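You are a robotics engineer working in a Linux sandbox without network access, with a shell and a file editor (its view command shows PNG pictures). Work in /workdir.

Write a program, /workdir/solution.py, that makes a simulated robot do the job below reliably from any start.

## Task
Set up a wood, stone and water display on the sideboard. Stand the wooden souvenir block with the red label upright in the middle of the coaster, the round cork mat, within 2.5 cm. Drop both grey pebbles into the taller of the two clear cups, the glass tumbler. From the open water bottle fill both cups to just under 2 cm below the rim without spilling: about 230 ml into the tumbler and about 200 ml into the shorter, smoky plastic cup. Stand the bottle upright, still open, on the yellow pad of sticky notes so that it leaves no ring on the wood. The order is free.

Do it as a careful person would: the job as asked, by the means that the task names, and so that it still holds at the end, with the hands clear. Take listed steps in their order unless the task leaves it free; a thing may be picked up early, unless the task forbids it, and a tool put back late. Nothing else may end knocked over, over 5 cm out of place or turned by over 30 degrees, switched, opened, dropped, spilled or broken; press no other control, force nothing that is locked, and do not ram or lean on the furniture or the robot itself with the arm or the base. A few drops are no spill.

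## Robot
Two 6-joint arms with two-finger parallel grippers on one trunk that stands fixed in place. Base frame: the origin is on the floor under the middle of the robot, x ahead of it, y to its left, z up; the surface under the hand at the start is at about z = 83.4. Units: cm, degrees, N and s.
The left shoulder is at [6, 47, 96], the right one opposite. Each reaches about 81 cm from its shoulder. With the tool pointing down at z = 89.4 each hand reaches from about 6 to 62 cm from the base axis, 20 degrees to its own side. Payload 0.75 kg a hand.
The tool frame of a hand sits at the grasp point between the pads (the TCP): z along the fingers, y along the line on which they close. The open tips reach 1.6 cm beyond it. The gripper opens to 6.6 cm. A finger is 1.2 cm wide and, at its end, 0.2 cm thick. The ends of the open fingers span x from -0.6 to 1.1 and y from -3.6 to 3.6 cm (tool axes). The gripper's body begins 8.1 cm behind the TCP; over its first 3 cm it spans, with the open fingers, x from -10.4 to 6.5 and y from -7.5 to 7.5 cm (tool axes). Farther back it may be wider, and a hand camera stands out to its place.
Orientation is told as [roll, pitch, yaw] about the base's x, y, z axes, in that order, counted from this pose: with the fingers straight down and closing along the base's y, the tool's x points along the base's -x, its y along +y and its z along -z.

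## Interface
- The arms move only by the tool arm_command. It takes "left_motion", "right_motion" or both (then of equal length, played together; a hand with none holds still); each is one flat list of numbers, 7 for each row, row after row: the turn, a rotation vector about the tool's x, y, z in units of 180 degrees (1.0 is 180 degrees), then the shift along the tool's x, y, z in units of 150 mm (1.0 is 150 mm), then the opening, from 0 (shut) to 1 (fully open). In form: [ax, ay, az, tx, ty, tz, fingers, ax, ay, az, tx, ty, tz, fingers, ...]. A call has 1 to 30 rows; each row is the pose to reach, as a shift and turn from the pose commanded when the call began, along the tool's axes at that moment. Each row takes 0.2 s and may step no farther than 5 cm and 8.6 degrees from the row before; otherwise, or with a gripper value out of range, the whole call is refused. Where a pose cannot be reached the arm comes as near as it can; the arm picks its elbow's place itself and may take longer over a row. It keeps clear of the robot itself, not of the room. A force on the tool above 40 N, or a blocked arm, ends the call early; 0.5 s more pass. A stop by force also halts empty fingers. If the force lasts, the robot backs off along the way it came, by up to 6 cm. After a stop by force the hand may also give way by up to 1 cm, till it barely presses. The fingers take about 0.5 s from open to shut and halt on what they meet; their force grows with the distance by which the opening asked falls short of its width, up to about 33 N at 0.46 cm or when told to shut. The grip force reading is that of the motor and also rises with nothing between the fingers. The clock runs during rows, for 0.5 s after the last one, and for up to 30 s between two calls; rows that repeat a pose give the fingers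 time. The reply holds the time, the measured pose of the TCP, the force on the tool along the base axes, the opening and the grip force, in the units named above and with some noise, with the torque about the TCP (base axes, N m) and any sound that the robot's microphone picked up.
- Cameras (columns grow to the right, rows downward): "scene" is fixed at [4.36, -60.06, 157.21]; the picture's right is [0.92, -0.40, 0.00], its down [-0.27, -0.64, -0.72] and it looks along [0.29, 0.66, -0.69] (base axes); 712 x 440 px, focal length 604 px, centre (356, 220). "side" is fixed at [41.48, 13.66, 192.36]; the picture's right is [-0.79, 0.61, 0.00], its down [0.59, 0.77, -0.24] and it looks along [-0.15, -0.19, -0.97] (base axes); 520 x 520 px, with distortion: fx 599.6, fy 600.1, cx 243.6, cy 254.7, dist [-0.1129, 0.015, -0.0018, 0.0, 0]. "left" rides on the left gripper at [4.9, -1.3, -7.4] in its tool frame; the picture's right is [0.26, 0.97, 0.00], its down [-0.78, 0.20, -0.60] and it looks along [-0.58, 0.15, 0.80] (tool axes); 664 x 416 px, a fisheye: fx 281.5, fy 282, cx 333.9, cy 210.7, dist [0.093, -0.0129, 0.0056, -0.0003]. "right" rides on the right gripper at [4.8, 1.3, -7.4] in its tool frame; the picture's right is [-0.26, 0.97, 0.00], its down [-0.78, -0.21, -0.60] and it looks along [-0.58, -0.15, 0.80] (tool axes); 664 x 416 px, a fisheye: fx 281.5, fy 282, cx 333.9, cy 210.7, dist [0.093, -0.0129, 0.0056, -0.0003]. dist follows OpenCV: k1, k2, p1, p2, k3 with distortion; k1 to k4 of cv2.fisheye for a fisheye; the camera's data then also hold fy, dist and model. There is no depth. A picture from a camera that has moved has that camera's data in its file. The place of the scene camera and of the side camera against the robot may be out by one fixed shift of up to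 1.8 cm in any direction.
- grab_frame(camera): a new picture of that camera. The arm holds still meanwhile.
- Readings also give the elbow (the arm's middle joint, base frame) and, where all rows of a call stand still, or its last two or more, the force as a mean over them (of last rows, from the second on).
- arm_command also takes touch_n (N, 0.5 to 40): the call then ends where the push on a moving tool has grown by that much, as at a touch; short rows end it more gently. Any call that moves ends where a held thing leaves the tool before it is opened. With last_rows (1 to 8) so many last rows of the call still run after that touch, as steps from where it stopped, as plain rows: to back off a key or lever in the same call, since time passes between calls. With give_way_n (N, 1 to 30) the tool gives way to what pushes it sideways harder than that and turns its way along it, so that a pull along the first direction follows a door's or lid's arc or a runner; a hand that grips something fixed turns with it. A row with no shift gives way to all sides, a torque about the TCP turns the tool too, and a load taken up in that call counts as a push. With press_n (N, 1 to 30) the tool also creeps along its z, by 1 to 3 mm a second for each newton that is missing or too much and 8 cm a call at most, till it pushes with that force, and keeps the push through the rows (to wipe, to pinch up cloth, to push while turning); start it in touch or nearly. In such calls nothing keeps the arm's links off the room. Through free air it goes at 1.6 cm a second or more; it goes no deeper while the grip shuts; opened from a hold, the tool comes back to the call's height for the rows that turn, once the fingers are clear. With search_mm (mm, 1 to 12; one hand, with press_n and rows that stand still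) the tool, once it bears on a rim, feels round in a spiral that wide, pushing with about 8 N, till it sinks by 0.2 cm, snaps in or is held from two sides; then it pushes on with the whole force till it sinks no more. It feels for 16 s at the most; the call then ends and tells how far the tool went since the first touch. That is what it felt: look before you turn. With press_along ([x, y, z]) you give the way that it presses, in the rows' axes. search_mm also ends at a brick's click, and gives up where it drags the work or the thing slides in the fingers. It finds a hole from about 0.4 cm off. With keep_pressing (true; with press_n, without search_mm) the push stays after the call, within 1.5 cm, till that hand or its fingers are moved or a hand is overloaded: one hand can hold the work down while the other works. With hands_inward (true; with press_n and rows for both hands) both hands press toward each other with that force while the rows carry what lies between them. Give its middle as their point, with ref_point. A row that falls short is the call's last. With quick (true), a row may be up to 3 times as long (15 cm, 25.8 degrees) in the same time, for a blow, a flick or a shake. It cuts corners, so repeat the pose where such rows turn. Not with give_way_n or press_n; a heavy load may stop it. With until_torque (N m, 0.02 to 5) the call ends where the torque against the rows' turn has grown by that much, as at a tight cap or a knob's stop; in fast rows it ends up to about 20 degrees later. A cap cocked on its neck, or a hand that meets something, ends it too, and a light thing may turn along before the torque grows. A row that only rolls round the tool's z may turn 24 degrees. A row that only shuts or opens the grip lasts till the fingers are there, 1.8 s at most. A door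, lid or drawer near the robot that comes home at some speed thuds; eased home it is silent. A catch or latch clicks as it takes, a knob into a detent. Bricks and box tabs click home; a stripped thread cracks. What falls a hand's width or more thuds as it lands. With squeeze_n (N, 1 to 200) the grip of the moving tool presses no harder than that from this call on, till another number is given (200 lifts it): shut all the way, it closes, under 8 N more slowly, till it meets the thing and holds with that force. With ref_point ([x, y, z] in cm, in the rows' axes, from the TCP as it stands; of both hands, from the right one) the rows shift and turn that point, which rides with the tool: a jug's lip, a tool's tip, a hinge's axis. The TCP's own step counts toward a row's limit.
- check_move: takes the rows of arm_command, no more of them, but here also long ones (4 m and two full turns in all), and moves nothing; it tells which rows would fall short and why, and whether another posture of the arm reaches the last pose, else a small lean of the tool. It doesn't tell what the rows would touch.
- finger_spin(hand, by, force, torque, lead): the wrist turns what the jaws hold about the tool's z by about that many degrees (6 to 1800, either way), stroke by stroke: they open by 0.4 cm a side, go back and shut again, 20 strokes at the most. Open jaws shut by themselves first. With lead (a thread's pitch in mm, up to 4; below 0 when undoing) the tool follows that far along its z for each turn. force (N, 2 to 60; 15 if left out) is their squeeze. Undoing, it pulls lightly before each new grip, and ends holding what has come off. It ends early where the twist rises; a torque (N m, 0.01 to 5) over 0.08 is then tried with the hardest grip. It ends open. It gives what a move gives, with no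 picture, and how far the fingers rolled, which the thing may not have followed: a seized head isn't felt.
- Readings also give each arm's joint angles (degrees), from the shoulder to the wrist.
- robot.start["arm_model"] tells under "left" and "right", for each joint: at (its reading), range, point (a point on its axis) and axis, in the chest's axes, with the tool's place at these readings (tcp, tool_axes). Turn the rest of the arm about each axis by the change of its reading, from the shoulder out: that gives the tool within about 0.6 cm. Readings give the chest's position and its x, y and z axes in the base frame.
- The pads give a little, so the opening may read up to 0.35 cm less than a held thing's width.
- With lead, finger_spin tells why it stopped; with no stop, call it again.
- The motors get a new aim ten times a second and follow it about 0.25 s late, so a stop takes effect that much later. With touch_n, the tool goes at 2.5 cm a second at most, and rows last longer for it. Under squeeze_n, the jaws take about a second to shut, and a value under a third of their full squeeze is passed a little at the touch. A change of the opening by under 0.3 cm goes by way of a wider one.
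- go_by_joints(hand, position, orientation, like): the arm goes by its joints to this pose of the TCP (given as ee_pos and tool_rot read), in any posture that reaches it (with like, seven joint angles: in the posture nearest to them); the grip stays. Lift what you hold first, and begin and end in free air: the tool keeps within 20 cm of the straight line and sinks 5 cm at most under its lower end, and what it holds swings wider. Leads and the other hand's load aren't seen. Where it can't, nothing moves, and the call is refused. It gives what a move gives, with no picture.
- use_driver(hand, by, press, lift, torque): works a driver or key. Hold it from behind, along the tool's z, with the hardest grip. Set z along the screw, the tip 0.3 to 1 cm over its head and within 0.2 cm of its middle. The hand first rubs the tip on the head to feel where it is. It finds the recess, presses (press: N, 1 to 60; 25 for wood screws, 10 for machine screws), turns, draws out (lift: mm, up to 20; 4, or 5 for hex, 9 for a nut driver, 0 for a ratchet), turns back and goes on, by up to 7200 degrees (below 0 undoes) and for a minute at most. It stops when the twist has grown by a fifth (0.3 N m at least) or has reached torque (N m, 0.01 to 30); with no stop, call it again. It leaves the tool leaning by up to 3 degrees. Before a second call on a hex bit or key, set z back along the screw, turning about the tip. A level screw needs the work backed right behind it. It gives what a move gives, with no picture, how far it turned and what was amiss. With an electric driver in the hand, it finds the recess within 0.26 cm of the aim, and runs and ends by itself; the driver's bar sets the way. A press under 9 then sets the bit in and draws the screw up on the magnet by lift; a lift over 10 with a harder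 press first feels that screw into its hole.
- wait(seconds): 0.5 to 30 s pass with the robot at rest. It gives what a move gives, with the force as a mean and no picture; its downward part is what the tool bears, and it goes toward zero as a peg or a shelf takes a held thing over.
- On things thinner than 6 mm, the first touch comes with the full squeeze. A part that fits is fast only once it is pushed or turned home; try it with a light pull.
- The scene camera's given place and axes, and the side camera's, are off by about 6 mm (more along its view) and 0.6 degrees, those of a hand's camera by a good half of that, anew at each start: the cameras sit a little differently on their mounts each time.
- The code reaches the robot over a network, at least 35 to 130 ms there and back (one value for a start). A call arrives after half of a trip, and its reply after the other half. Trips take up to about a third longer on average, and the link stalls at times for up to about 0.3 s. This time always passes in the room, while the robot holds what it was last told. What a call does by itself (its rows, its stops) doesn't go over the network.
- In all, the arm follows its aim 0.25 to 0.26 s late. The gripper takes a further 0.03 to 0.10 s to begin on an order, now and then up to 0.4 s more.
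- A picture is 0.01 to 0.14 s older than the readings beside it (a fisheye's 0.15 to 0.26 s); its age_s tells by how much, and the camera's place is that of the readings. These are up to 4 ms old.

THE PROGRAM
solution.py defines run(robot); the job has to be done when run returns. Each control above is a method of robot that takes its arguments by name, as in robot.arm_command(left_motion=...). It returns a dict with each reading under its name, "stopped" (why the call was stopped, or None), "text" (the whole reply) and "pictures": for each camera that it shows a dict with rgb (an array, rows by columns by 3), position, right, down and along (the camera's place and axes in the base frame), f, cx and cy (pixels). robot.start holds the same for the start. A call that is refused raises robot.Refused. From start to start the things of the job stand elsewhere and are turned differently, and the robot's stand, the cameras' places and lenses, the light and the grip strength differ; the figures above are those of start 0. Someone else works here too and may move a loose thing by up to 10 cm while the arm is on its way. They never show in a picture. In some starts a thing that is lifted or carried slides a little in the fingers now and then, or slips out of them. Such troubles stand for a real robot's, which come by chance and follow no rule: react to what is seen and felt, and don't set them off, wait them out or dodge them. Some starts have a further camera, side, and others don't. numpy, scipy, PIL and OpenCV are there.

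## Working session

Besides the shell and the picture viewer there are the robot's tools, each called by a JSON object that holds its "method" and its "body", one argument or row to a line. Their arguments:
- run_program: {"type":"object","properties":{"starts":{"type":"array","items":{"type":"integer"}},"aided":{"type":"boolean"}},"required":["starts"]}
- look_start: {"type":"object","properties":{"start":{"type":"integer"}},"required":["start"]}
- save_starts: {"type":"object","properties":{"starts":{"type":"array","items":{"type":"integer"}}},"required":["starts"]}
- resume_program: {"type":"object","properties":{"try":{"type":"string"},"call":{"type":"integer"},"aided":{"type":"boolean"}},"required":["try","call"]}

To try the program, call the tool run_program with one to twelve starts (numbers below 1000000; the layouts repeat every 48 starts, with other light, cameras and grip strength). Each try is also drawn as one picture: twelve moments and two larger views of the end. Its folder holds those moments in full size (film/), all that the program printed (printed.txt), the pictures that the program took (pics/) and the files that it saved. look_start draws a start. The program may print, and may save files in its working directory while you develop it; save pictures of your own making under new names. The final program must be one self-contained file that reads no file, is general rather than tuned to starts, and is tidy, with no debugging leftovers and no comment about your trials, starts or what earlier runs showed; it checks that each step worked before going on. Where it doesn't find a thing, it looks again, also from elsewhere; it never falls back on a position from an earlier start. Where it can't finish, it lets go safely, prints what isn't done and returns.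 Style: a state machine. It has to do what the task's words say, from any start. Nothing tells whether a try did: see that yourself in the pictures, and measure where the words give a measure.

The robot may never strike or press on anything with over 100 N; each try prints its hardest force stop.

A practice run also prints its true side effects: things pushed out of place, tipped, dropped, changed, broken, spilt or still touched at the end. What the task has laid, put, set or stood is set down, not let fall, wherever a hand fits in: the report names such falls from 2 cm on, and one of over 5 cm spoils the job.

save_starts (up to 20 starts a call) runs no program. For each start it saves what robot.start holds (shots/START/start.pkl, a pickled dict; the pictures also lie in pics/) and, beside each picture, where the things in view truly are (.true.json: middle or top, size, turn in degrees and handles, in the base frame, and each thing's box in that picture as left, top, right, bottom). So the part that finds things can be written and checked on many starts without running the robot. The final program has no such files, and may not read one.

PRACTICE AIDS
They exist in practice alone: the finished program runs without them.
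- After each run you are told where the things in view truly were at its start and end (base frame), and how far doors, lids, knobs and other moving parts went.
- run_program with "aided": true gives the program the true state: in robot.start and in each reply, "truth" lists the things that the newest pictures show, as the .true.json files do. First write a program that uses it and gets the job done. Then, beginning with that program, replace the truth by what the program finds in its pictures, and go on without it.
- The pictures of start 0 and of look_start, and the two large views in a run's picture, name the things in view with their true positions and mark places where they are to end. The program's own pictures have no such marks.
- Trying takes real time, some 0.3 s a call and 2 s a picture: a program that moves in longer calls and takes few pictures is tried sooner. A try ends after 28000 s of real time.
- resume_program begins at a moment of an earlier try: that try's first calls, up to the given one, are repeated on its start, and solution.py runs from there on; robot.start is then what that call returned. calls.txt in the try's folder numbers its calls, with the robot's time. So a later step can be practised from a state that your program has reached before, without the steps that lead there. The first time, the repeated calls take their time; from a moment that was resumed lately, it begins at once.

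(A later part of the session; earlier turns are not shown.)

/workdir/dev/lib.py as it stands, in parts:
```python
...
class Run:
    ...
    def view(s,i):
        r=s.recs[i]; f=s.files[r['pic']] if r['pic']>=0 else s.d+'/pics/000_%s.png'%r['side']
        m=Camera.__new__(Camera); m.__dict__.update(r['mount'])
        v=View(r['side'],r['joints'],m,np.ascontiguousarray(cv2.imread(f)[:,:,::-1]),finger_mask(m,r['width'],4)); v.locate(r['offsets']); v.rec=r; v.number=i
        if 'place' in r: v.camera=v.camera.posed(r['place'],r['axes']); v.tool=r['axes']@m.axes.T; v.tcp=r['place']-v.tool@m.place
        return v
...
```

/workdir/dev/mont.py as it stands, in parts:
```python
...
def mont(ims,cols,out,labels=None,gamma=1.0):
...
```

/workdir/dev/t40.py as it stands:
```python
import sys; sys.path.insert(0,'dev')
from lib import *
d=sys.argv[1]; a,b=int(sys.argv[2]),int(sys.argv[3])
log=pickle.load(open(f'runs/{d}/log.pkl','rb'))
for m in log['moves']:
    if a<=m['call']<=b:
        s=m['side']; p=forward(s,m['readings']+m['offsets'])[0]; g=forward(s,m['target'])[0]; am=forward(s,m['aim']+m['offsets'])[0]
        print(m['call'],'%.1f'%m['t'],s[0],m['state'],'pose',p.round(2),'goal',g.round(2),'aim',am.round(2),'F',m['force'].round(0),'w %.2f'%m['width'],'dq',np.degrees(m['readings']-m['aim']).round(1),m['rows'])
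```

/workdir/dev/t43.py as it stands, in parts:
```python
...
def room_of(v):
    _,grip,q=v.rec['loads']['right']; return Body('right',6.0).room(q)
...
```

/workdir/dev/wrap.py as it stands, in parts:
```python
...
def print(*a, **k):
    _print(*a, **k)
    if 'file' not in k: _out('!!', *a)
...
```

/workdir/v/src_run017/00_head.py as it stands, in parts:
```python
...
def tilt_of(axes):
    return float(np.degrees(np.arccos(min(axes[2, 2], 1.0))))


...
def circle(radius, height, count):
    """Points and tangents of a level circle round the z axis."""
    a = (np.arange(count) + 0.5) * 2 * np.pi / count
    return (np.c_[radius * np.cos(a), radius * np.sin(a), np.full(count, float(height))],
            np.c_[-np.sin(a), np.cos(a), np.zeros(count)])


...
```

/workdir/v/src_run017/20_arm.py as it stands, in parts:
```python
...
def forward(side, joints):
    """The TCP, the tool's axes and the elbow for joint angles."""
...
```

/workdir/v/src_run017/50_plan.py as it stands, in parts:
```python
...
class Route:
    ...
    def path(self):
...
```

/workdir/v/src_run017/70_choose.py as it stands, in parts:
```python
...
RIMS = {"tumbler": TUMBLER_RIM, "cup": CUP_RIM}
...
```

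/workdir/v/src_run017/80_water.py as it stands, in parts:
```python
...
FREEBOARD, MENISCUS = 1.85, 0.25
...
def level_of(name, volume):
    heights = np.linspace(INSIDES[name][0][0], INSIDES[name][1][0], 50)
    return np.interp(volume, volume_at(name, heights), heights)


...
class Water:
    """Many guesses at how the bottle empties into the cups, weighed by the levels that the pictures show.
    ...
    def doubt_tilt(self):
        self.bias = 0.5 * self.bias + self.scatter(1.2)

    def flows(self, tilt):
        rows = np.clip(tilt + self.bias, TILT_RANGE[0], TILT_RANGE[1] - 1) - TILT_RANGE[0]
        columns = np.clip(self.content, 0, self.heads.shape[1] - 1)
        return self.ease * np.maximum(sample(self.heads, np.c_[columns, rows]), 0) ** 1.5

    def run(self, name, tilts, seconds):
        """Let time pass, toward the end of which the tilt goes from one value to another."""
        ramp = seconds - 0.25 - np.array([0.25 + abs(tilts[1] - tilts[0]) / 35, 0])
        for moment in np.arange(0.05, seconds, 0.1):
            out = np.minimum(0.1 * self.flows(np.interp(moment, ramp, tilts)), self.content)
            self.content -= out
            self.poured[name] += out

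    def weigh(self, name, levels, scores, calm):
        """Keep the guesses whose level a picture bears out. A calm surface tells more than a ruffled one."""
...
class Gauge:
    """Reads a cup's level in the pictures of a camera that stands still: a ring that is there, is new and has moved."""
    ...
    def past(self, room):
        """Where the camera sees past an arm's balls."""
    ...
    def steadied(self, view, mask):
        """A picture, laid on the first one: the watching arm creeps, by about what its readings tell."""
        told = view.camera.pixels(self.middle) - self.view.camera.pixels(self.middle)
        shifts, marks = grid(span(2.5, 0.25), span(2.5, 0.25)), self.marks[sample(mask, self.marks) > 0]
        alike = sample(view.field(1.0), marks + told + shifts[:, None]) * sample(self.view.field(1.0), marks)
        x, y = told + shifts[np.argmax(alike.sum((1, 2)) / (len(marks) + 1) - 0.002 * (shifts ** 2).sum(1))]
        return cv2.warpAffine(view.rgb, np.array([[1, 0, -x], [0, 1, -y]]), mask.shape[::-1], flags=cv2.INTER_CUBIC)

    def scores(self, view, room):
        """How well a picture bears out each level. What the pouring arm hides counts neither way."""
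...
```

```bash
cd /workdir && python dev/t40.py 017_start131 121 134 | cut -c1-220; python dev/t40.py 017_start131 180 191 | cut -c1-220; grep -h "touch_down right" -A1 runs/01[67]*/dev.txt | grep -B1 -E "grasp right|no hold" | grep -v '^--' | cut -c1-130 | awk '{printf "%s%s", $0, (NR%2?" || ":"\n")}' | sed 's/ right err//g; s/  */ /g' | cut -c1-200
```

```text
122 166.5 r pick_pebble pose [ 34.31 -35.69  88.67] goal [ 34.33 -35.76  88.72] aim [ 34.16 -35.87  88.33] F [-6. -2.  2.] w 4.64 dq [ 0.1 -0.5 -0.1  0.1 -0.2  0.3] 1
123 167.8 r pick_pebble pose [ 34.41 -35.71  86.49] goal [ 34.33 -35.76  86.42] aim [ 34.13 -35.88  86.04] F [2. 1. 8.] w 4.64 dq [ 0.1 -0.4 -0.5 -0.1  0.4  0.2] 4
124 168.7 r pick_pebble pose [ 34.45 -35.7   86.05] goal [ 34.33 -35.76  86.02] aim [ 34.1  -35.9   85.62] F [2. 0. 7.] w 4.64 dq [ 0.2 -0.4 -0.6 -0.1  0.2  0.2] 1
125 169.4 r pick_pebble pose [ 34.36 -35.76  85.68] goal [ 34.33 -35.76  85.62] aim [ 34.06 -35.92  85.22] F [ 3. -0.  7.] w 4.64 dq [ 0.2 -0.5 -0.5 -0.3  0.4  0.3] 1
126 170.4 r pick_pebble pose [ 34.27 -35.68  85.26] goal [ 34.33 -35.76  85.22] aim [ 34.05 -35.92  84.8 ] F [1. 2. 7.] w 4.64 dq [ 0.2 -0.6 -0.4  0.   0.3  0.1] 1
127 171.2 r pick_pebble pose [ 34.36 -35.68  85.2 ] goal [ 34.33 -35.76  84.82] aim [ 34.06 -35.95  84.4 ] F [-4.  1. 22.] w 4.50 dq [ 0.2 -1.1 -0.7  0.2  0.8 -0. ] 1
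128 171.9 r pick_pebble pose [ 34.25 -35.69  85.16] goal [ 34.33 -35.76  85.18] aim [ 34.06 -35.95  84.75] F [-3.  1. 13.] w 4.51 dq [ 0.2 -0.5 -0.3  0.3  0.2 -0.1] 1
129 178.2 r pick_pebble pose [ 34.4 -35.6  85.2] goal [ 34.33 -35.76  85.18] aim [ 34.06 -35.95  84.75] F [-5. -0.  7.] w 3.44 dq [ 0.2 -0.5 -0.4  0.4 -0.1 -0.2] 2
130 179.2 r pick_pebble pose [ 34.4 -35.6  85.2] goal [ 34.33 -35.76  85.18] aim [ 34.06 -35.95  84.75] F [-6.  0.  8.] w 3.44 dq [ 0.2 -0.5 -0.4  0.4 -0.1 -0.2] 2
131 180.3 r recover pose [ 34.14 -35.93  85.22] goal [ 34.33 -35.76  85.18] aim [ 34.06 -35.95  84.75] F [-5. -2. 16.] w 4.53 dq [-0.1 -0.6 -0.3  0.2  0.8 -0.2] 2
132 181.7 r recover pose [ 33.7  -36.04  87.44] goal [ 34.33 -35.76  88.72] aim [ 34.11 -35.93  88.27] F [  1.  -1. -11.] w 4.65 dq [-0.   1.2  0.5  0.2 -0.3 -0. ] 4
133 183.2 r recover pose [ 33.94 -35.94  91.8 ] goal [ 34.33 -35.76  93.22] aim [ 34.18 -35.9   92.75] F [ -1.   0. -11.] w 4.65 dq [-0.   1.5  0.4  0.2 -0.2 -0.2] 5
134 184.1 r pick_pebble pose [ 34.04 -35.93  92.11] goal [ 34.33 -35.76  93.  ] aim [ 34.33 -35.76  93.  ] F [ 1. -1. -9.] w 4.65 dq [-0.2  1.3  0.5  0.1 -0.1 -0.4] 1
181 236.3 r pick_pebble pose [ 34.32 -35.71  88.76] goal [ 34.33 -35.75  88.75] aim [ 34.17 -35.85  88.29] F [1. 0. 7.] w 4.58 dq [-0.  -0.8 -0.2  0.3  0.  -0.2] 1
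182 237.7 r pick_pebble pose [ 34.37 -35.75  86.42] goal [ 34.33 -35.75  86.45] aim [ 34.13 -35.86  86.  ] F [2. 0. 7.] w 4.58 dq [-0.  -0.6 -0.2  0.1 -0.  -0. ] 4
183 238.5 r pick_pebble pose [ 34.45 -35.75  86.02] goal [ 34.33 -35.75  86.05] aim [ 34.12 -35.86  85.61] F [2. 1. 8.] w 4.58 dq [-0.  -0.6 -0.2 -0.  -0.2  0.1] 1
184 239.2 r pick_pebble pose [ 34.37 -35.78  85.64] goal [ 34.33 -35.75  85.65] aim [ 34.07 -35.86  85.22] F [2. 0. 8.] w 4.58 dq [-0.  -0.6 -0.2 -0.1 -0.1  0.1] 1
185 240.0 r pick_pebble pose [ 34.37 -35.75  85.26] goal [ 34.33 -35.75  85.25] aim [ 34.06 -35.85  84.82] F [ 4. -1.  7.] w 4.58 dq [ 0.1 -0.7 -0.2 -0.2 -0.2  0.3] 1
186 240.8 r pick_pebble pose [ 34.34 -35.74  85.2 ] goal [ 34.33 -35.75  84.85] aim [ 34.04 -35.85  84.42] F [-6. -4. 13.] w 4.55 dq [-0.  -1.2 -0.4 -0.   0.5  0.1] 1
187 241.6 r pick_pebble pose [ 34.41 -35.71  85.2 ] goal [ 34.33 -35.75  84.6 ] aim [ 34.03 -35.86  84.07] F [-2. -3. 24.] w 4.43 dq [-0.  -1.7 -0.6  0.   1.   0.2] 1
188 242.4 r pick_pebble pose [ 34.34 -35.74  85.2 ] goal [ 34.33 -35.75  85.3 ] aim [ 34.04 -35.85  84.77] F [-2. -2.  9.] w 4.55 dq [-0.  -0.7 -0.1  0.  -0.2  0.2] 1
189 244.6 r pick_pebble pose [ 34.28 -35.76  85.24] goal [ 34.33 -35.75  85.3 ] aim [ 34.04 -35.85  84.77] F [ 1. -1. 12.] w 1.89 dq [-0.  -0.7 -0.2  0.   0.2  0.2] 2
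190 245.6 r pick_pebble pose [ 34.28 -35.76  85.24] goal [ 34.33 -35.75  85.3 ] aim [ 34.04 -35.85  84.77] F [ 1. -1. 11.] w 1.89 dq [-0.  -0.7 -0.2  0.   0.2  0.2] 2
191 247.2 r pick_pebble pose [ 33.67 -35.91  87.41] goal [ 34.33 -35.75  88.8 ] aim [ 34.1  -35.83  88.26] F [ -0.   0. -10.] w 1.88 dq [-0.   1.2  0.5  0.3 -0.2 -0.3] 5
124 181.3 touch_down [ 0.01 -0.12 -0.13] 0.8deg F [-2. 1. 11.] w 4.57 above [ 0.01 -0.12 -0.05] || 126 184.5 grasp [ 0.17 -0.25 -0.07] 0.4deg F [-1. -1. 9.] w 1.94
153 214.9 touch_down [0.23 0.04 0.01] 0.5deg F [ 1. -0. 12.] w 4.50 above [0.23 0.04 0.33] || 155 217.8 grasp [ 0.11 -0. 0.01] 0.4deg F [ 1. 0. 11.] w 1.97
 90 123.8 touch_down [0.08 0.05 0.02] 0.3deg F [-1. -2. 9.] w 4.53 above [ 0.08 0.05 -0.1 ] || 92 126.7 grasp [0.08 0.05 0.02] 0.3deg F [4. 0. 8.] w 1.91
121 159.3 touch_down [ 0. 0.04 -0.02] 0.3deg F [-7. -2. 7.] w 4.56 above [ 0. 0.04 -0.23] || 123 162.2 grasp [ 0.1 0.03 -0.05] 0.2deg F [-6. -2. 4.] w 2.19
 95 130.2 touch_down [-0.01 0.08 -0.1 ] 0.6deg F [-5. -4. 6.] w 4.55 above [-0.01 0.08 -0.2 ] || 97 133.2 grasp [-0.08 0.1 -0.1 ] 0.4deg F [-1. -1. 5.] w 2.06
132 170.5 touch_down [0.23 0.08 0.06] 0.7deg F [-4. -5. 3.] w 4.43 above [ 0.23 0.08 -0.29] || 134 173.4 grasp [0.09 0.2 0.05] 0.7deg F [-2. 2. 6.] w 1.92
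 89 128.9 touch_down [ 0.07 0.05 -0.07] 0.3deg F [-6. -4. 8.] w 4.58 above [ 0.07 0.05 -0.02] || 91 131.8 grasp [ 0.09 0.02 -0.07] 0.3deg F [-1. 1. 11.] w 1.98
123 168.6 touch_down [ 0.07 -0.05 -0.01] 0.5deg F [-3. -5. 11.] w 4.53 above [ 0.07 -0.05 0.21] || 125 171.6 grasp [0.14 0.03 0.03] 0.6deg F [ 2. -1. 8.] w 1.97
 88 123.2 touch_down [-0.01 0.06 0.1 ] 0.5deg F [-6. -5. 14.] w 4.57 above [-0.01 0.06 0.35] || 90 126.5 grasp [-0.01 0.06 0.1 ] 0.4deg F [-0. -1. 13.] w 2.12
128 171.9 touch_down [-0.08 0.07 -0.01] 0.3deg F [-3. 1. 13.] w 4.51 above [-0.08 0.07 -0.06] || 130 179.2 !! Trouble: the fingers found no hold on the pebble 2.
147 194.9 touch_down [ 0.04 0.02 -0. ] 0.5deg F [-4. -2. 10.] w 4.59 above [ 0.04 0.02 -0.08] || 149 201.6 !! Trouble: the fingers found no hold on the pebble 2.
167 218.2 touch_down [-0. 0.07 0.07] 0.1deg F [-0. 0. 15.] w 4.49 above [-0. 0.07 -0.04] || 169 225.0 !! Trouble: the fingers found no hold on the pebble 2.
188 242.4 touch_down [ 0.01 0.01 -0.1 ] 0.2deg F [-2. -2. 9.] w 4.55 above [ 0.01 0.01 -0.05] || 190 245.6 grasp [-0.05 -0.02 -0.06] 0.2deg F [ 1. -1. 11.] w 1.89
147 204.1 touch_down [ 0.04 -0.02 0.02] 0.1deg F [ 5. 0. 11.] w 4.61 above [ 0.04 -0.02 0.42] || 149 207.3 grasp [-0.06 -0.17 0.03] 0.2deg F [ 4. -1. 12.] w 2.11
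175 237.5 touch_down [0.02 0.04 0.06] 0.2deg F [ 3. -1. 14.] w 4.61 above [ 0.02 0.04 -0.05] || 177 240.7 grasp [-0.16 -0.02 0.1 ] 0.2deg F [ 3. -0. 16.] w 2.28
240 318.8 touch_down [ 0.04 0.24 -0.07] 0.7deg F [-1. 2. 8.] w 4.55 above [ 0.04 0.24 -0.01] || 242 321.7 grasp [ 0.07 0.1 -0.04] 0.6deg F [-2. -0. 4.] w 2.30
 89 124.8 touch_down [ 0.07 -0. 0.05] 0.4deg F [-4. -2. 12.] w 4.66 above [ 0.07 -0. 0.31] || 91 127.9 grasp [ 0.04 -0.04 -0.01] 0.3deg F [-3. -1. 10.] w 1.92
119 161.4 touch_down [ 0.04 -0.01 -0.09] 0.2deg F [-1. -0. 9.] w 4.54 above [ 0.04 -0.01 0.14] || 121 164.1 grasp [ 0.13 -0.03 -0.12] 0.1deg F [-3. -5. 4.] w 2.12
 86 126.9 touch_down [ 0.14 -0. -0.15] 0.7deg F [4. 7. 9.] w 4.67 above [ 0.14 -0. 0.28] || 88 129.6 grasp [ 0. -0.07 -0.14] 0.5deg F [-3. -2. 7.] w 1.92
122 168.6 touch_down [-0. 0.01 -0.01] 0.4deg F [-3. -2. 9.] w 4.63 above [-0. 0.01 -0.05] || 124 171.5 grasp [-0.34 0.19 -0.02] 0.3deg F [-8. -4. 9.] w 1.98
 89 134.2 touch_down [ 0.06 -0.11 -0.05] 0.2deg F [ 2. 2. 10.] w 4.60 above [ 0.06 -0.11 0.31] || 91 137.3 grasp [-0.01 -0.09 -0.09] 0.3deg F [ 7. 6. 12.] w 1.89
125 180.7 touch_down [ 0.11 -0.01 0.17] 0.2deg F [ 3. 4. 15.] w 4.57 above [ 0.11 -0.01 -0.19] || 127 184.0 grasp [ 0.1 -0.06 0.16] 0.4deg F [ 6. 3. 13.] w 1.99
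 48 69.6 touch_down [ 0.07 -0.03 -0.03] 0.4deg F [-2. -3. 9.] w 4.60 above [ 0.07 -0.03 0.35] || 50 72.6 grasp [-0.06 0. -0.1 ] 0.2deg F [-5. -5. 7.] w 1.96
 78 105.9 touch_down [ 0.1 -0.02 -0.06] 0.1deg F [-2. -4. 8.] w 4.58 above [ 0.1 -0.02 -0.11] || 80 108.7 grasp [ 0.07 0.13 -0.06] 0.4deg F [-1. -2. 6.] w 2.13
 91 137.8 touch_down [0.03 0.01 0.11] 0.4deg F [ 7. 6. 14.] w 4.57 above [0.03 0.01 0.18] || 93 140.0 grasp [-0.19 0.3 0.16] 0.5deg F [-8. -5. 6.] w 1.98
121 173.0 touch_down [ 0.06 0.02 -0.01] 0.4deg F [ 4. 4. 13.] w 4.60 above [ 0.06 0.02 -0.02] || 123 175.2 grasp [-0.28 0.16 -0.08] 0.5deg F [-4. 0. 9.] w 2.13
```

```bash
cd /workdir && awk '$1>=161 && $1<=256' runs/017_start132/dev.txt | grep -v TEXT | cut -c1-180; awk '$1>=256 && $1<=346' runs/017_start132/dev.txt | cut -c1-180
```

```text
161 222.5    TRUTH MOVED pebble2.0 [35.9, -19.2, 94.0] -> [36.5, -19.4, 85.3] tilt 164
161 222.5    spot tumbler v28 right range 23 scores [0.58 0.72 0.73 0.44 0.55] err [-0.57  0.11 -0.31] yaw 0 tilt 0.3
161 222.5    inside v28 1
161 222.5 == pick_pebble pebble 2
161 222.5    choice grasp the pebble cost 1.1 [105.  80.   0.] q [ 26.  -1. 118.  11.  62. -84.]
165 228.5    spot pebble 2 v29 right range 17 scores [0.6  0.42 0.6  0.48 0.49] err [-0.51  0.09  0.03] yaw 60 tilt 0.0
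168 231.2    spot pebble 2 v30 right range 14 scores [0.46 0.38 0.4  0.6  0.28] err [-0.42  0.01  0.18] yaw 58 tilt 0.1
175 237.5    touch_down right err [0.02 0.04 0.06] 0.2deg F [ 3. -1. 14.] w 4.61 above [ 0.02  0.04 -0.05]
177 240.7    grasp right err [-0.16 -0.02  0.1 ] 0.2deg F [ 3. -0. 16.] w 2.28
178 242.2 == drop_pebble pebble 2
178 242.2    choice reach into the tumbler cost 0.2 [135.  90.   0.] q [ 44.   9.  90.   0.  81. -91.]
179 244.5 !! Trouble: the right arm stopped: stopped in row 7 (right hand): the held thing left the tool; the commanded pose is now the measured one.
179 244.5 == recover pebble 2
180 246.5    release right err [-0.08 -0.09 -0.19] 0.2deg F [ 1.  0. -1.] w 3.29
183 251.3    choice look for the pebble 2 cost 0.1 [105.  70.  30.] q [   5.   -6.  107.   20.   84. -103.]
186 253.4    TRUTH MOVED pebble3.0 [34.0, -27.9, 84.1] -> [30.0, -26.2, 84.1] tilt 0
186 253.4    choice look for the pebble 2 cost 0.8 [22.5 70.  30. ] q [ 50. -33. 130. -10.  66.  30.]
189 258.3    refind pebble 2 [31, 32]  0.53[ 29.7 -26.3   1.6]; -> [ 29.68 -26.28   1.57] truth [ 30.  -26.2  83.4]
189 258.3 == pick_pebble pebble 2
189 258.3    choice grasp the pebble cost 1.0 [30. 80.  0.] q [ 43. -11. 128.  -3.  53.  15.]
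193 262.6    spot pebble 2 v33 right range 18 scores [0.71 0.55 0.51 0.18 0.71] err [-0.21 -0.07  0.11] yaw 91 tilt 0.1
196 265.4    spot pebble 2 v34 right range 14 scores [0.44 0.32 0.17 0.58 0.32] err [-0.48 -0.04  0.  ] yaw 92 tilt 0.0
203 271.7    touch_down right err [ 0.03 -0.07  0.06] 0.4deg F [-1. -2. 12.] w 4.57 above [ 0.03 -0.07  0.1 ]
204 274.2 !! Trouble: the right arm stopped: stopped in row 2 (right hand): the held thing left the tool; the commanded pose is now the measured one.
204 274.2 == recover pebble 2
209 282.1 == pick_pebble pebble 2
209 282.1    choice grasp the pebble cost 1.0 [30. 80.  0.] q [ 43. -11. 128.  -3.  53.  15.]
212 284.6    TRUTH MOVED pebble3.0 [30.0, -26.2, 84.1] -> [32.5, -23.4, 84.1] tilt 0
212 284.6    spot pebble 2 v35 right range 18 scores [0.68 0.52 0.56 0.24 0.1 ] err [-0.3  -0.09  0.05] yaw 92 tilt 0.1
212 284.6 !! Trouble: the pebble 2 is not where it was.
212 284.6 == recover pebble 2
214 288.8    choice look for the pebble 2 cost 0.2 [37.5 70.  30. ] q [ 50. -42. 135.  -5.  68.  14.]
217 290.9    choice look for the pebble 2 cost 0.6 [-60.  70.  30.] q [ 67.   8.  90. -16.  95. 127.]
220 296.2    refind pebble 2 [36, 37]  0.55[ 32.1 -23.8   1.6]; -> [ 32.07 -23.84   1.57] truth [ 32.5 -23.4  83.4]
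220 296.2 == pick_pebble pebble 2
220 296.2    choice grasp the pebble cost 4.0 [52.5 70.   0. ] q [ 37. -12. 132.   8.  41. -20.]
224 304.6    spot pebble 2 v38 right range 18 scores [0.63 0.51 0.64 0.51 0.41] err [-0.3   0.04  0.02] yaw 90 tilt 0.0
229 309.2    spot pebble 2 v39 right range 14 scores [0.56 0.63 0.55 0.59 0.44] err [-0.32 -0.13  0.15] yaw 92 tilt 0.0
240 318.8    touch_down right err [ 0.04  0.24 -0.07] 0.7deg F [-1.  2.  8.] w 4.55 above [ 0.04  0.24 -0.01]
242 321.7    grasp right err [ 0.07  0.1  -0.04] 0.6deg F [-2. -0.  4.] w 2.30
243 323.3 == drop_pebble pebble 2
243 323.3    choice reach into the tumbler cost 0.3 [-120.   90.  180.] q [ 44.  10.  89.  -0.  81. -16.]
246 327.6    spot tumbler v40 right range 24 scores [0.56 0.55 0.68 0.49 0.49] err [ 0.14  0.16 -0.31] yaw -0 tilt 0.3
249 330.6    spot tumbler v41 right range 20 scores [0.3  0.52 0.39 0.47 0.42] err [ 0.01  0.11 -0.13] yaw -0 tilt 0.1
251 333.9    release right err [-0.09  0.05 -0.24] 0.5deg F [-5. -6. -2.] w 3.26
252 336.1 == check_pebble pebble 2
254 336.9    TRUTH MOVED pebble3.0 [36.0, -18.8, 93.6] -> [33.6, -18.8, 85.4] tilt 143
254 336.9    TRUTH MOVED pebble2.0 [36.5, -19.4, 85.3] -> [36.2, -19.7, 85.3] tilt 166
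254 336.9    spot tumbler v42 right range 23 scores [0.62 0.6  0.36 0.33 0.64] err [ 0.07  0.13 -0.2 ] yaw -0 tilt 0.2
254 336.9    inside v42 2
254 336.9 == pick_bottle tumbler
254 336.9    choice grasp the bottle cost 1.1 0.26 q [ 17.  15. 134.   3. -49.  -2.]
260 346.6    spot bottle v43 right range 22 scores [0.56 0.56 0.55 0.51 0.56] err [-0.51 -0.2   0.06] yaw -0 tilt 0.1
264 350.2    spot bottle v44 right range 20 scores [0.45 0.58 0.58 0.57 0.56] err [-0.41 -0.26  0.05] yaw -0 tilt 0.2
268 354.0    spot bottle v45 right range 17 scores [0.58 0.58 0.51 0.47 0.47] err [-0.4  -0.25  0.06] yaw -0 tilt 0.2
278 365.8    grasp right err [-0.1  -0.01 -0.21] 0.2deg F [-0.  2.  8.] w 5.93
281 370.2 == aim_bottle tumbler
283 371.0    held v46 [0.65 0.64 0.51 0.65 0.55] change [1.05 0.   0.15] [ 0.3 -3.9  0. ] tilt 3.9 w 5.91 true tilt 2 centre err [-0.   -0.11  0.27]
283 371.0    choice pour into the tumbler cost 0.7 [105.  -90.    1.2] q [ 51.   0. 152.  54. -62. -68.]
283 371.0    choice watch the tumbler cost 0.5 [-67.5  52.   22. ] q [66. 31. 66.  2. 44. -3.]
286 379.2    spot tumbler v47 left range 25 scores [0.6  0.59 0.49 0.6  0.61] err [-0.16 -0.2   0.23] yaw -0 tilt 0.5
292 388.6    held v48 [0.57 0.63 0.52 0.6  0.56] change [-0.3  -0.03 -0.05] [-0.   1.3 -0. ] tilt 45.1 w 5.92 true tilt 45 centre err [-0.06 -0.03  0.12]
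292 388.6    choice watch the tumbler cost 0.5 [-67.5  52.   22. ] q [66. 31. 66.  2. 44. -3.]
294 390.0    spot tumbler v49 left range 25 scores [0.57 0.35 0.56 0.6  0.6 ] err [-0.19 -0.22  0.23] yaw -0 tilt 0.4
294 390.0 == pour tumbler
308 401.0    level v50 tilt 74.2 74 peak 2.05 (0.38) est 2.10+-0.20 bias 0.0 ease 26 content 453 prior 2.05 
312 403.6    level v51 tilt 78.1 78 peak 3.25 (0.38) est 3.13+-0.28 bias 0.8 ease 27 content 416 prior 2.86 
316 406.2    level v52 tilt 80.4 80 peak 3.70 (0.38) est 3.73+-0.24 bias 0.4 ease 27 content 392 prior 3.95 
320 408.8    level v53 tilt 82.4 82 peak 4.05 (0.37) est 4.29+-0.26 bias -0.3 ease 27 content 371 prior 4.58 
324 411.4    level v54 tilt 83.9 84 peak 5.00 (0.34) est 5.00+-0.23 bias -0.6 ease 27 content 345 prior 5.11 
328 413.9    level v55 tilt 85.5 86 peak 5.70 (0.38) est 5.71+-0.18 bias -0.8 ease 27 content 317 prior 5.78 
330 414.9    level v56 tilt 85.8 86 peak 5.90 (0.44) est 5.96+-0.13 bias -0.9 ease 26 content 307 prior 6.02 
333 416.8    level v57 tilt 86.8 87 peak 6.45 (0.35) est 6.46+-0.15 bias -1.0 ease 26 content 287 prior 6.49 
336 418.6    level v58 tilt 87.1 87 peak 6.60 (0.30) est 6.87+-0.19 bias -1.1 ease 26 content 270 prior 6.90 
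342 425.8 == check_level tumbler
344 426.7    level v59 tilt 45.9 46 peak 8.30 (0.42) est 8.09+-0.27 bias -0.1 ease 25 content 220 prior 7.38 calm
344 426.7 !! The tumbler has +31 ml against its mark.
344 426.7 == aim_bottle cup
346 427.7    held v60 [0.62 0.61 0.48 0.62 0.55] change [ 0.18 -0.01  0.04] [-0.1 -0.9  0. ] tilt 45.9 w 5.89 true tilt 46 centre err [-0.01 -0.    0.15]
346 427.7    choice pour into the cup cost 1.9 [ 90.  -65.    1.2] q [ 32.   3. 130.  59. -25. -91.]
346 427.7    choice watch the cup cost 1.0 [-52.5  52.   26. ] q [59. 38. 54. -5. 51.  9.]
```

```bash
cd /workdir && head -30 dev/t44.py | cut -c1-250; echo; head -30 dev/t43.py | cut -c1-250; echo; cat dev/t46.py dev/t47.py | cut -c1-250
```

```text
exec(open('/workdir/dev/t43.py').read().split("if __name__")[0])
ims=[]
for R,e,vs in pours(sys.argv[1]):
    if e['name']!=sys.argv[2]: continue
    v=R.view(e['view']); G=Gauge(e['name'],v,e['origin'],e['axes'])
    for i in [e['view']]+vs[:11]:
        w=R.view(i); m=G.past(room_of(w)); s=G.scores(w,room_of(w)); im=G.steadied(w,m)[:,:,::-1].copy(); im[m==0,2]=150; K=3; im=cv2.resize(im,None,fx=K,fy=K,interpolation=cv2.INTER_CUBIC)
        for p in G.rings[np.argmax(s)][::3]: cv2.circle(im,tuple(int((c+.5)*K) for c in p),1,(0,255,0),-1)
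        ims.append(cv2.getRectSubPix(im,(240,240),tuple(map(float,(G.rings.mean((0,1))+.5)*K)))[::-1,::-1].copy())
os.remove('v/a.png'); mont(ims,6,'v/a.png',['']*len(ims))

exec(open('/workdir/dev/lib.py').read())
# score strips of every pour: x = picture, y = level
def pours(pat):
    for d in sorted(glob.glob('runs/'+pat)):
        if not os.path.exists(d+'/log.pkl'): continue
        R=Run(d.split('/')[1]); done=set()
        for k,e in enumerate(R.events):
            if e['kind']=='gauge' and e['name'] not in done:
                done.add(e['name']); later=[]
                for f in R.events[k+1:]:
                    if f['kind']=='gauge': break
                    if f['kind']=='weigh': later.append(f['view'])
                yield R,e,later[:14]
def room_of(v):
    _,grip,q=v.rec['loads']['right']; return Body('right',6.0).room(q)
def strip(levels,S,marks=None):
    top=9.0; H=180; im=np.zeros((H,14*14,3),np.uint8); y=top-(np.arange(H)+.5)*top/H
    for i,s in enumerate(S):
        c=np.interp(y,levels,s,left=0,right=0); im[:,14*i:14*i+13]=cv2.applyColorMap(np.clip(c/.7*255,0,255).astype(np.uint8)[:,None],cv2.COLORMAP_INFERNO)
        j=int((top-levels[np.argmax(s)])/top*H); im[j,14*i+4:14*i+9]=(0,255,0)
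    return im
if __name__=='__main__':
    ims=[];lab=[]
    for R,e,vs in pours(sys.argv[1]):
        v=R.view(e['view']); G=Gauge(e['name'],v,e['origin'],e['axes']); S=[]
        for i in vs:
            w=R.view(i); S.append(G.scores(w,room_of(w)) if G.scores.__code__.co_argcount>2 else G.scores(w))
        ims.append(strip(G.levels,S)); lab.append('%s %s %.0f'%(R.name[-3:],e['name'][:3],np.linalg.norm(v.camera.place-e['origin'])))
    os.remove('v/a.png'); mont(ims,6,'v/a.png',lab)

exec(open('/workdir/dev/t43.py').read().split("if __name__")[0])
# cache gauge scores of all pours, for replaying the filter
out={}
for d in sorted(glob.glob('runs/'+sys.argv[1])):
    if not os.path.exists(d+'/log.pkl'): continue
    R=Run(d.split('/')[1]); ev=[]; calm=[l for l in open(d+'/dev.txt') if ' level v' in l]; k=0
    for e in R.events:
        if e['kind']=='gauge': v=R.view(e['view']); G=Gauge(e['name'],v,e['origin'],e['axes']); ev.append(('gauge',e['name']))
        if e['kind']=='run': ev.append(('run',e['name'],e['args']))
        if e['kind']=='weigh':
            w=R.view(e['view']); ev.append(('weigh',e['name'],G.levels,G.scores(w,room_of(w)),'calm' in calm[k])); k+=1
    out[R.name]=ev
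pickle.dump(out,open('v/pours_%s.pkl'%sys.argv[2],'wb'))
exec(open('/workdir/dev/lib.py').read())
P={}
for f in sys.argv[1:]: P.update(pickle.load(open('v/pours_%s.pkl'%f,'rb')))
def peak(l,s):
    i=np.argmax(np.where(l>l[0]+1.1,s,0)); return l[i],s[i]
E=[];B=[]
for name,ev in P.items():
    W=Water(); Z=Water(); o=''; first=set()
    for e in ev:
        if e[0]=='gauge': W.doubt_tilt(); Z.doubt_tilt()
        elif e[0]=='run': W.run(e[1],*e[2]); Z.run(e[1],*e[2])
        else:
            n=e[1]; pr=level_of(n,np.median(W.poured[n])); W.weigh(*e[1:]); p,s=peak(e[2],e[3])
            if e[4] and n not in first:
                first.add(n); bl=level_of(n,np.median(Z.poured[n])); E.append(pr-p); B.append(bl-p)
                o+=' | %s peak %.2f (%.2f) prior %+.2f post %+.2f blind %+.2f bias %+.1f ease %.0f'%(n[:3],p,s,pr-p,level_of(n,np.median(W.poured[n]))-p,bl-p,W.bias.mean(),W.ease.mean())
    print(name[-3:],o)
print('prior err mean %.2f sd %.2f; blind %.2f %.2f'%(np.mean(E),np.std(E),np.mean(B),np.std(B)))
```

```bash
cd /workdir && python dev/t44.py 017_start132 tumbler
```

```text
(no output)
```

View /workdir/v/a.png

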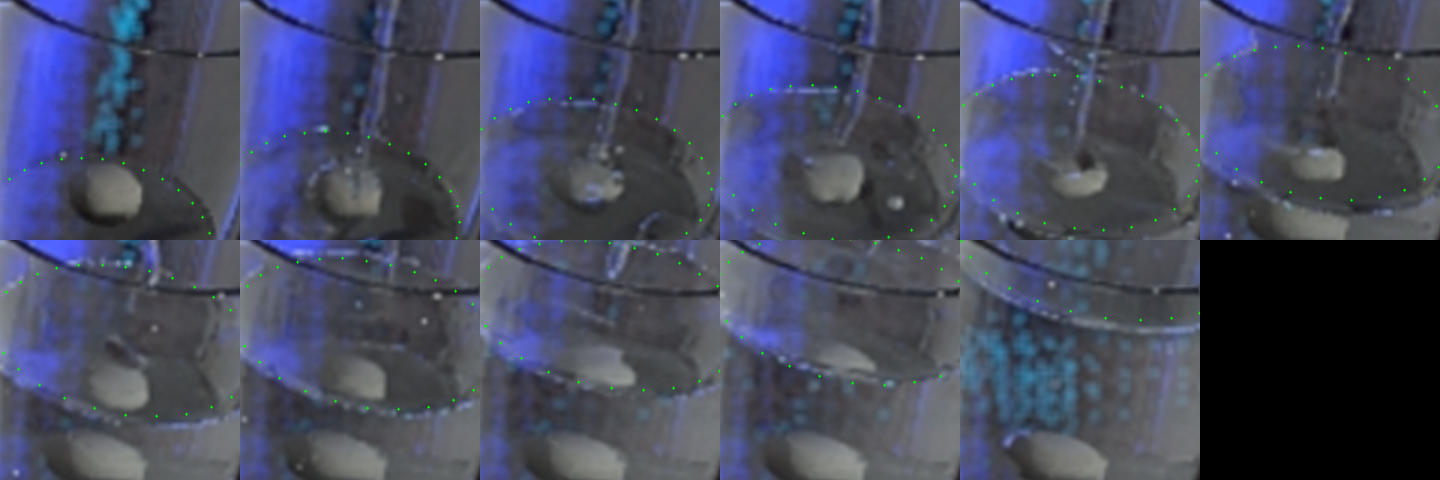

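```bash
cd /workdir && cat > dev/t61.py <<'E'
# t61.py COLS run:name:views ; gauge pictures with the peak ring (green) and the mark (red)
exec(open('/workdir/dev/t43.py').read().split("if __name__")[0])
ims=[];lab=[]
for a in sys.argv[2:]:
    d,name,want=a.split(':'); R=Run(d); G=None; last=None
    for k,e in enumerate(R.events):
        if e['kind']=='gauge' and e['name']==name: G=Gauge(name,R.view(e['view']),e['origin'],e['axes'])
        if e['kind']=='weigh' and e['name']==name:
            w=R.view(e['view']); m=G.past(room_of(w)); s=G.scores(w,room_of(w))
            if want=='last' or str(e['view']) in want.split(','):
                im=G.steadied(w,m)[:,:,::-1].copy(); size=np.ptp(G.rings[-1],axis=0).max()*1.35; K=float(os.environ.get('PX',420))/size; im=cv2.resize(im,None,fx=K,fy=K,interpolation=cv2.INTER_CUBIC)
                for lv,col in ((G.levels[np.argmax(s)],(0,255,0)),(RIMS[name][0]-FREEBOARD,(0,0,255))):
                    for p in G.rings[np.argmin(np.abs(G.levels-lv))][(col[1]>0)*2::4]: cv2.circle(im,tuple(int((c+.5)*K) for c in p),1,col,-1)
                n=int(os.environ.get('PX',420)); last=(cv2.getRectSubPix(im,(n,n),tuple(map(float,(G.rings[-25].mean(0)+.5)*K)))[::-1,::-1].copy(),'%s v%d %.2f (%.2f)'%(R.name[-3:],e['view'],G.levels[np.argmax(s)],s.max()))
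                if want!='last': ims.append(last[0]); lab.append(last[1]); print(lab[-1],s[-60::3].round(2))
    if want=='last' and last: ims.append(last[0]); lab.append(last[1])
if os.path.exists('v/a.png'): os.remove('v/a.png')
mont(ims,int(sys.argv[1]),'v/a.png',lab)
E
python dev/t61.py 3 017_start132:tumbler:57,58,59; python dev/t40.py 017_start132 330 343 | cut -c1-200
```

```text
132 v57 6.45 (0.35) [ 0.1   0.12  0.19  0.28  0.31  0.35  0.35  0.31  0.22  0.1   0.01 -0.03 -0.08 -0.14 -0.2  -0.24 -0.21 -0.18 -0.17 -0.13]
132 v58 6.60 (0.30) [ 0.01  0.01  0.07  0.11  0.12  0.19  0.28  0.29  0.27  0.28  0.25  0.21  0.14 -0.02 -0.14 -0.19 -0.19 -0.2  -0.19 -0.13]
132 v59 8.30 (0.42) [ 0.01 -0.01 -0.   -0.03 -0.07 -0.06 -0.01 -0.02 -0.01 -0.04 -0.07 -0.07 -0.11 -0.1   0.    0.22  0.36  0.4   0.42  0.36]
331 416.0 r pour pose [ 38.97 -32.17  96.5 ] goal [ 38.86 -32.17  96.43] aim [ 38.94 -32.05  97.81] F [  2.   4. -13.] w 5.89 dq [-0.3  1.9  0.2 -0.3  0.4  0.6] 1
332 416.8 r pour pose [ 38.95 -32.14  96.49] goal [ 38.86 -32.16  96.5 ] aim [ 38.89 -32.04  97.84] F [  6.   4. -14.] w 5.89 dq [-0.4  1.9  0.2 -0.3  0.5  0.7] 1
334 417.8 r pour pose [ 38.91 -32.18  96.45] goal [ 38.86 -32.16  96.5 ] aim [ 38.84 -32.05  97.84] F [  6.   3. -15.] w 5.89 dq [-0.5  2.   0.2 -0.4  0.6  0.7] 1
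335 418.6 r pour pose [ 38.89 -32.22  96.66] goal [ 38.86 -32.16  96.5 ] aim [ 38.82 -32.05  97.86] F [  5.   3. -16.] w 5.89 dq [-0.5  1.6  0.2 -0.2  0.6  0.3] 1
337 419.6 r pour pose [ 38.76 -32.18  96.73] goal [ 38.86 -32.17  96.47] aim [ 38.81 -32.02  97.75] F [  2.  -1. -10.] w 5.89 dq [ 0.   1.3  0.2  0.5  0.5 -0.5] 1
338 420.4 r pour pose [ 38.74 -32.19  96.71] goal [ 38.86 -32.16  96.5 ] aim [ 38.86 -32.    97.65] F [-2.  1. -7.] w 5.89 dq [ 0.3  1.1  0.2  1.1  0.4 -0.5] 1
339 421.1 r pour pose [ 38.83 -32.04  96.88] goal [ 38.86 -32.16  96.53] aim [ 38.92 -31.99  97.58] F [-0.  3. -4.] w 5.89 dq [ 0.2  0.9  0.2  0.4  0.2 -0.1] 1
340 421.9 r pour pose [ 38.88 -32.09  96.89] goal [ 38.86 -32.16  96.53] aim [ 38.94 -32.04  97.41] F [-1.  2. -3.] w 5.89 dq [ 0.   0.7  0.2  0.   0.1 -0. ] 1
341 423.1 r pour pose [ 38.84 -32.02  95.09] goal [ 38.8  -31.94  94.65] aim [ 38.9  -31.82  95.34] F [-2. -5.  3.] w 5.89 dq [-0.   0.1  0.2  0.4  0.3 -0.7] 3
342 425.8 r pour pose [ 38.02 -29.82  94.93] goal [ 38.17 -29.58  95.89] aim [ 38.25 -29.45  96.38] F [  0.  -4. -16.] w 5.89 dq [-0.1  1.9  0.7  0.1 -0.1 -0. ] 10
343 426.7 r check_level pose [ 38.02 -29.91  94.9 ] goal [ 38.17 -29.58  95.89] aim [ 38.25 -29.45  96.38] F [  0.  -3. -16.] w 5.89 dq [-0.1  1.9  0.7  0.4 -0.1 -0. ] 2
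```

View /workdir/v/a.png

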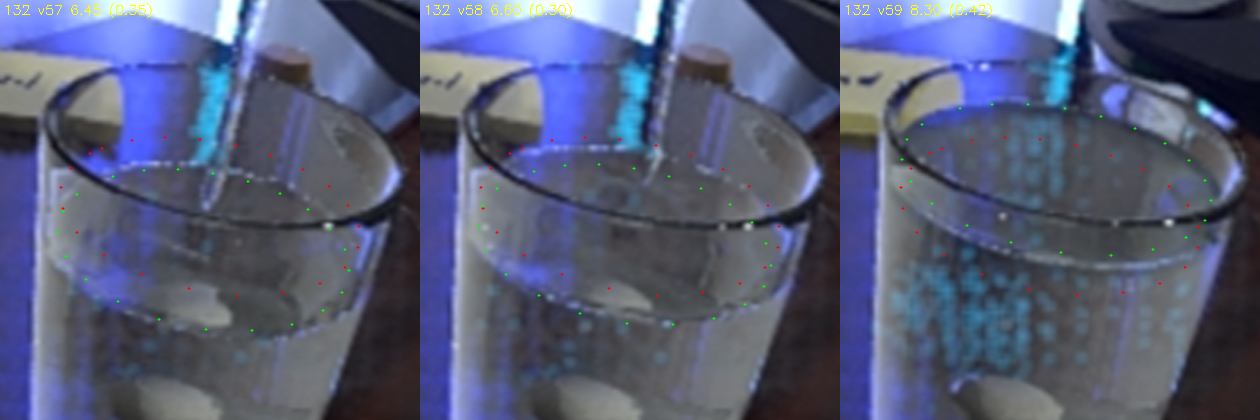

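```bash
cd /workdir && cat > dev/t62.py <<'E'
# tilt and model trace of a pour: RUN name
exec(open('/workdir/dev/t43.py').read().split("if __name__")[0])
R=Run(sys.argv[1]); W=Water()
for e in R.events:
    if e['kind']=='gauge': G=Gauge(e['name'],R.view(e['view']),e['origin'],e['axes']); W.doubt_tilt()
    if e['kind']=='run':
        W.run(e['name'],*e['args'])
        if e['name']==sys.argv[2]: print('t %.1f tilt %.1f -> %.1f in %.2f s  flow %.1f poured %.0f level %.2f'%(e['t'],*e['args'][0],e['args'][1],W.flows(e['args'][0][1]).mean(),np.median(W.poured[e['name']]),level_of(e['name'],np.median(W.poured[e['name']]))))
    if e['kind']=='weigh':
        w=R.view(e['view']); s=G.scores(w,room_of(w)); W.weigh(e['name'],G.levels,s,tilt_of(forward('right',w.rec['loads']['right'][2])[1]@w.rec['loads']['right'][1][1])<55)
        if e['name']==sys.argv[2]: print('      v%d peak %.2f (%.2f) est %.2f bias %.1f+-%.1f'%(e['view'],G.levels[np.argmax(s)],s.max(),level_of(e['name'],np.median(W.poured[e['name']])),W.bias.mean(),W.bias.std()))
E
python dev/t62.py 017_start132 tumbler | tail -26; grep -n "" runs/017_start132/calls.txt | sed -n 332,346p | cut -c1-200
```

```text
t 408.0 tilt 80.8 -> 81.5 in 0.80 s  flow 12.4 poured 110 level 4.30
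t 408.8 tilt 81.5 -> 82.4 in 0.80 s  flow 14.4 poured 121 level 4.58
      v53 peak 4.05 (0.37) est 4.29 bias -0.3+-1.1
t 409.8 tilt 82.4 -> 82.7 in 1.00 s  flow 11.3 poured 122 level 4.61
t 410.6 tilt 82.7 -> 83.3 in 0.80 s  flow 12.0 poured 131 level 4.85
t 411.4 tilt 83.3 -> 83.9 in 0.80 s  flow 13.1 poured 141 level 5.11
      v54 peak 5.00 (0.34) est 5.00 bias -0.6+-0.9
t 412.4 tilt 83.9 -> 84.4 in 1.00 s  flow 12.1 poured 150 level 5.31
t 413.1 tilt 84.4 -> 84.7 in 0.70 s  flow 11.4 poured 158 level 5.52
t 413.9 tilt 84.7 -> 85.5 in 0.80 s  flow 13.9 poured 168 level 5.78
      v55 peak 5.70 (0.38) est 5.71 bias -0.8+-0.8
t 414.9 tilt 85.5 -> 85.8 in 1.00 s  flow 11.9 poured 178 level 6.02
      v56 peak 5.90 (0.44) est 5.96 bias -0.9+-0.8
t 416.0 tilt 85.8 -> 86.3 in 1.10 s  flow 11.0 poured 188 level 6.26
t 416.8 tilt 86.3 -> 86.8 in 0.80 s  flow 11.9 poured 197 level 6.49
      v57 peak 6.45 (0.35) est 6.46 bias -1.0+-0.8
t 417.8 tilt 86.8 -> 87.0 in 1.00 s  flow 9.8 poured 206 level 6.72
t 418.6 tilt 87.0 -> 87.1 in 0.80 s  flow 8.4 poured 214 level 6.90
      v58 peak 6.60 (0.30) est 6.87 bias -1.1+-0.9
t 419.6 tilt 87.1 -> 87.2 in 1.00 s  flow 7.6 poured 221 level 7.07
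t 420.4 tilt 87.2 -> 87.0 in 0.80 s  flow 5.2 poured 225 level 7.19
t 421.1 tilt 87.0 -> 87.0 in 0.70 s  flow 4.4 poured 229 level 7.26
t 421.9 tilt 87.0 -> 87.0 in 0.80 s  flow 4.0 poured 232 level 7.35
t 423.1 tilt 87.0 -> 73.1 in 1.20 s  flow 0.0 poured 233 level 7.38
t 425.8 tilt 73.1 -> 46.0 in 2.70 s  flow 0.0 poured 233 level 7.38
      v59 peak 8.30 (0.42) est 8.09 bias -0.1+-1.0
332:332 416.8 s arm_command
333:333 416.8 s grab_frame
334:334 417.8 s arm_command
335:335 418.6 s arm_command
336:336 418.6 s grab_frame
337:337 419.6 s arm_command
338:338 420.4 s arm_command
339:339 421.1 s arm_command
340:340 421.9 s arm_command
341:341 423.1 s arm_command
342:342 425.8 s arm_command
343:343 426.7 s arm_command
344:344 426.8 s grab_frame
345:345 427.7 s arm_command
346:346 427.8 s grab_frame
```

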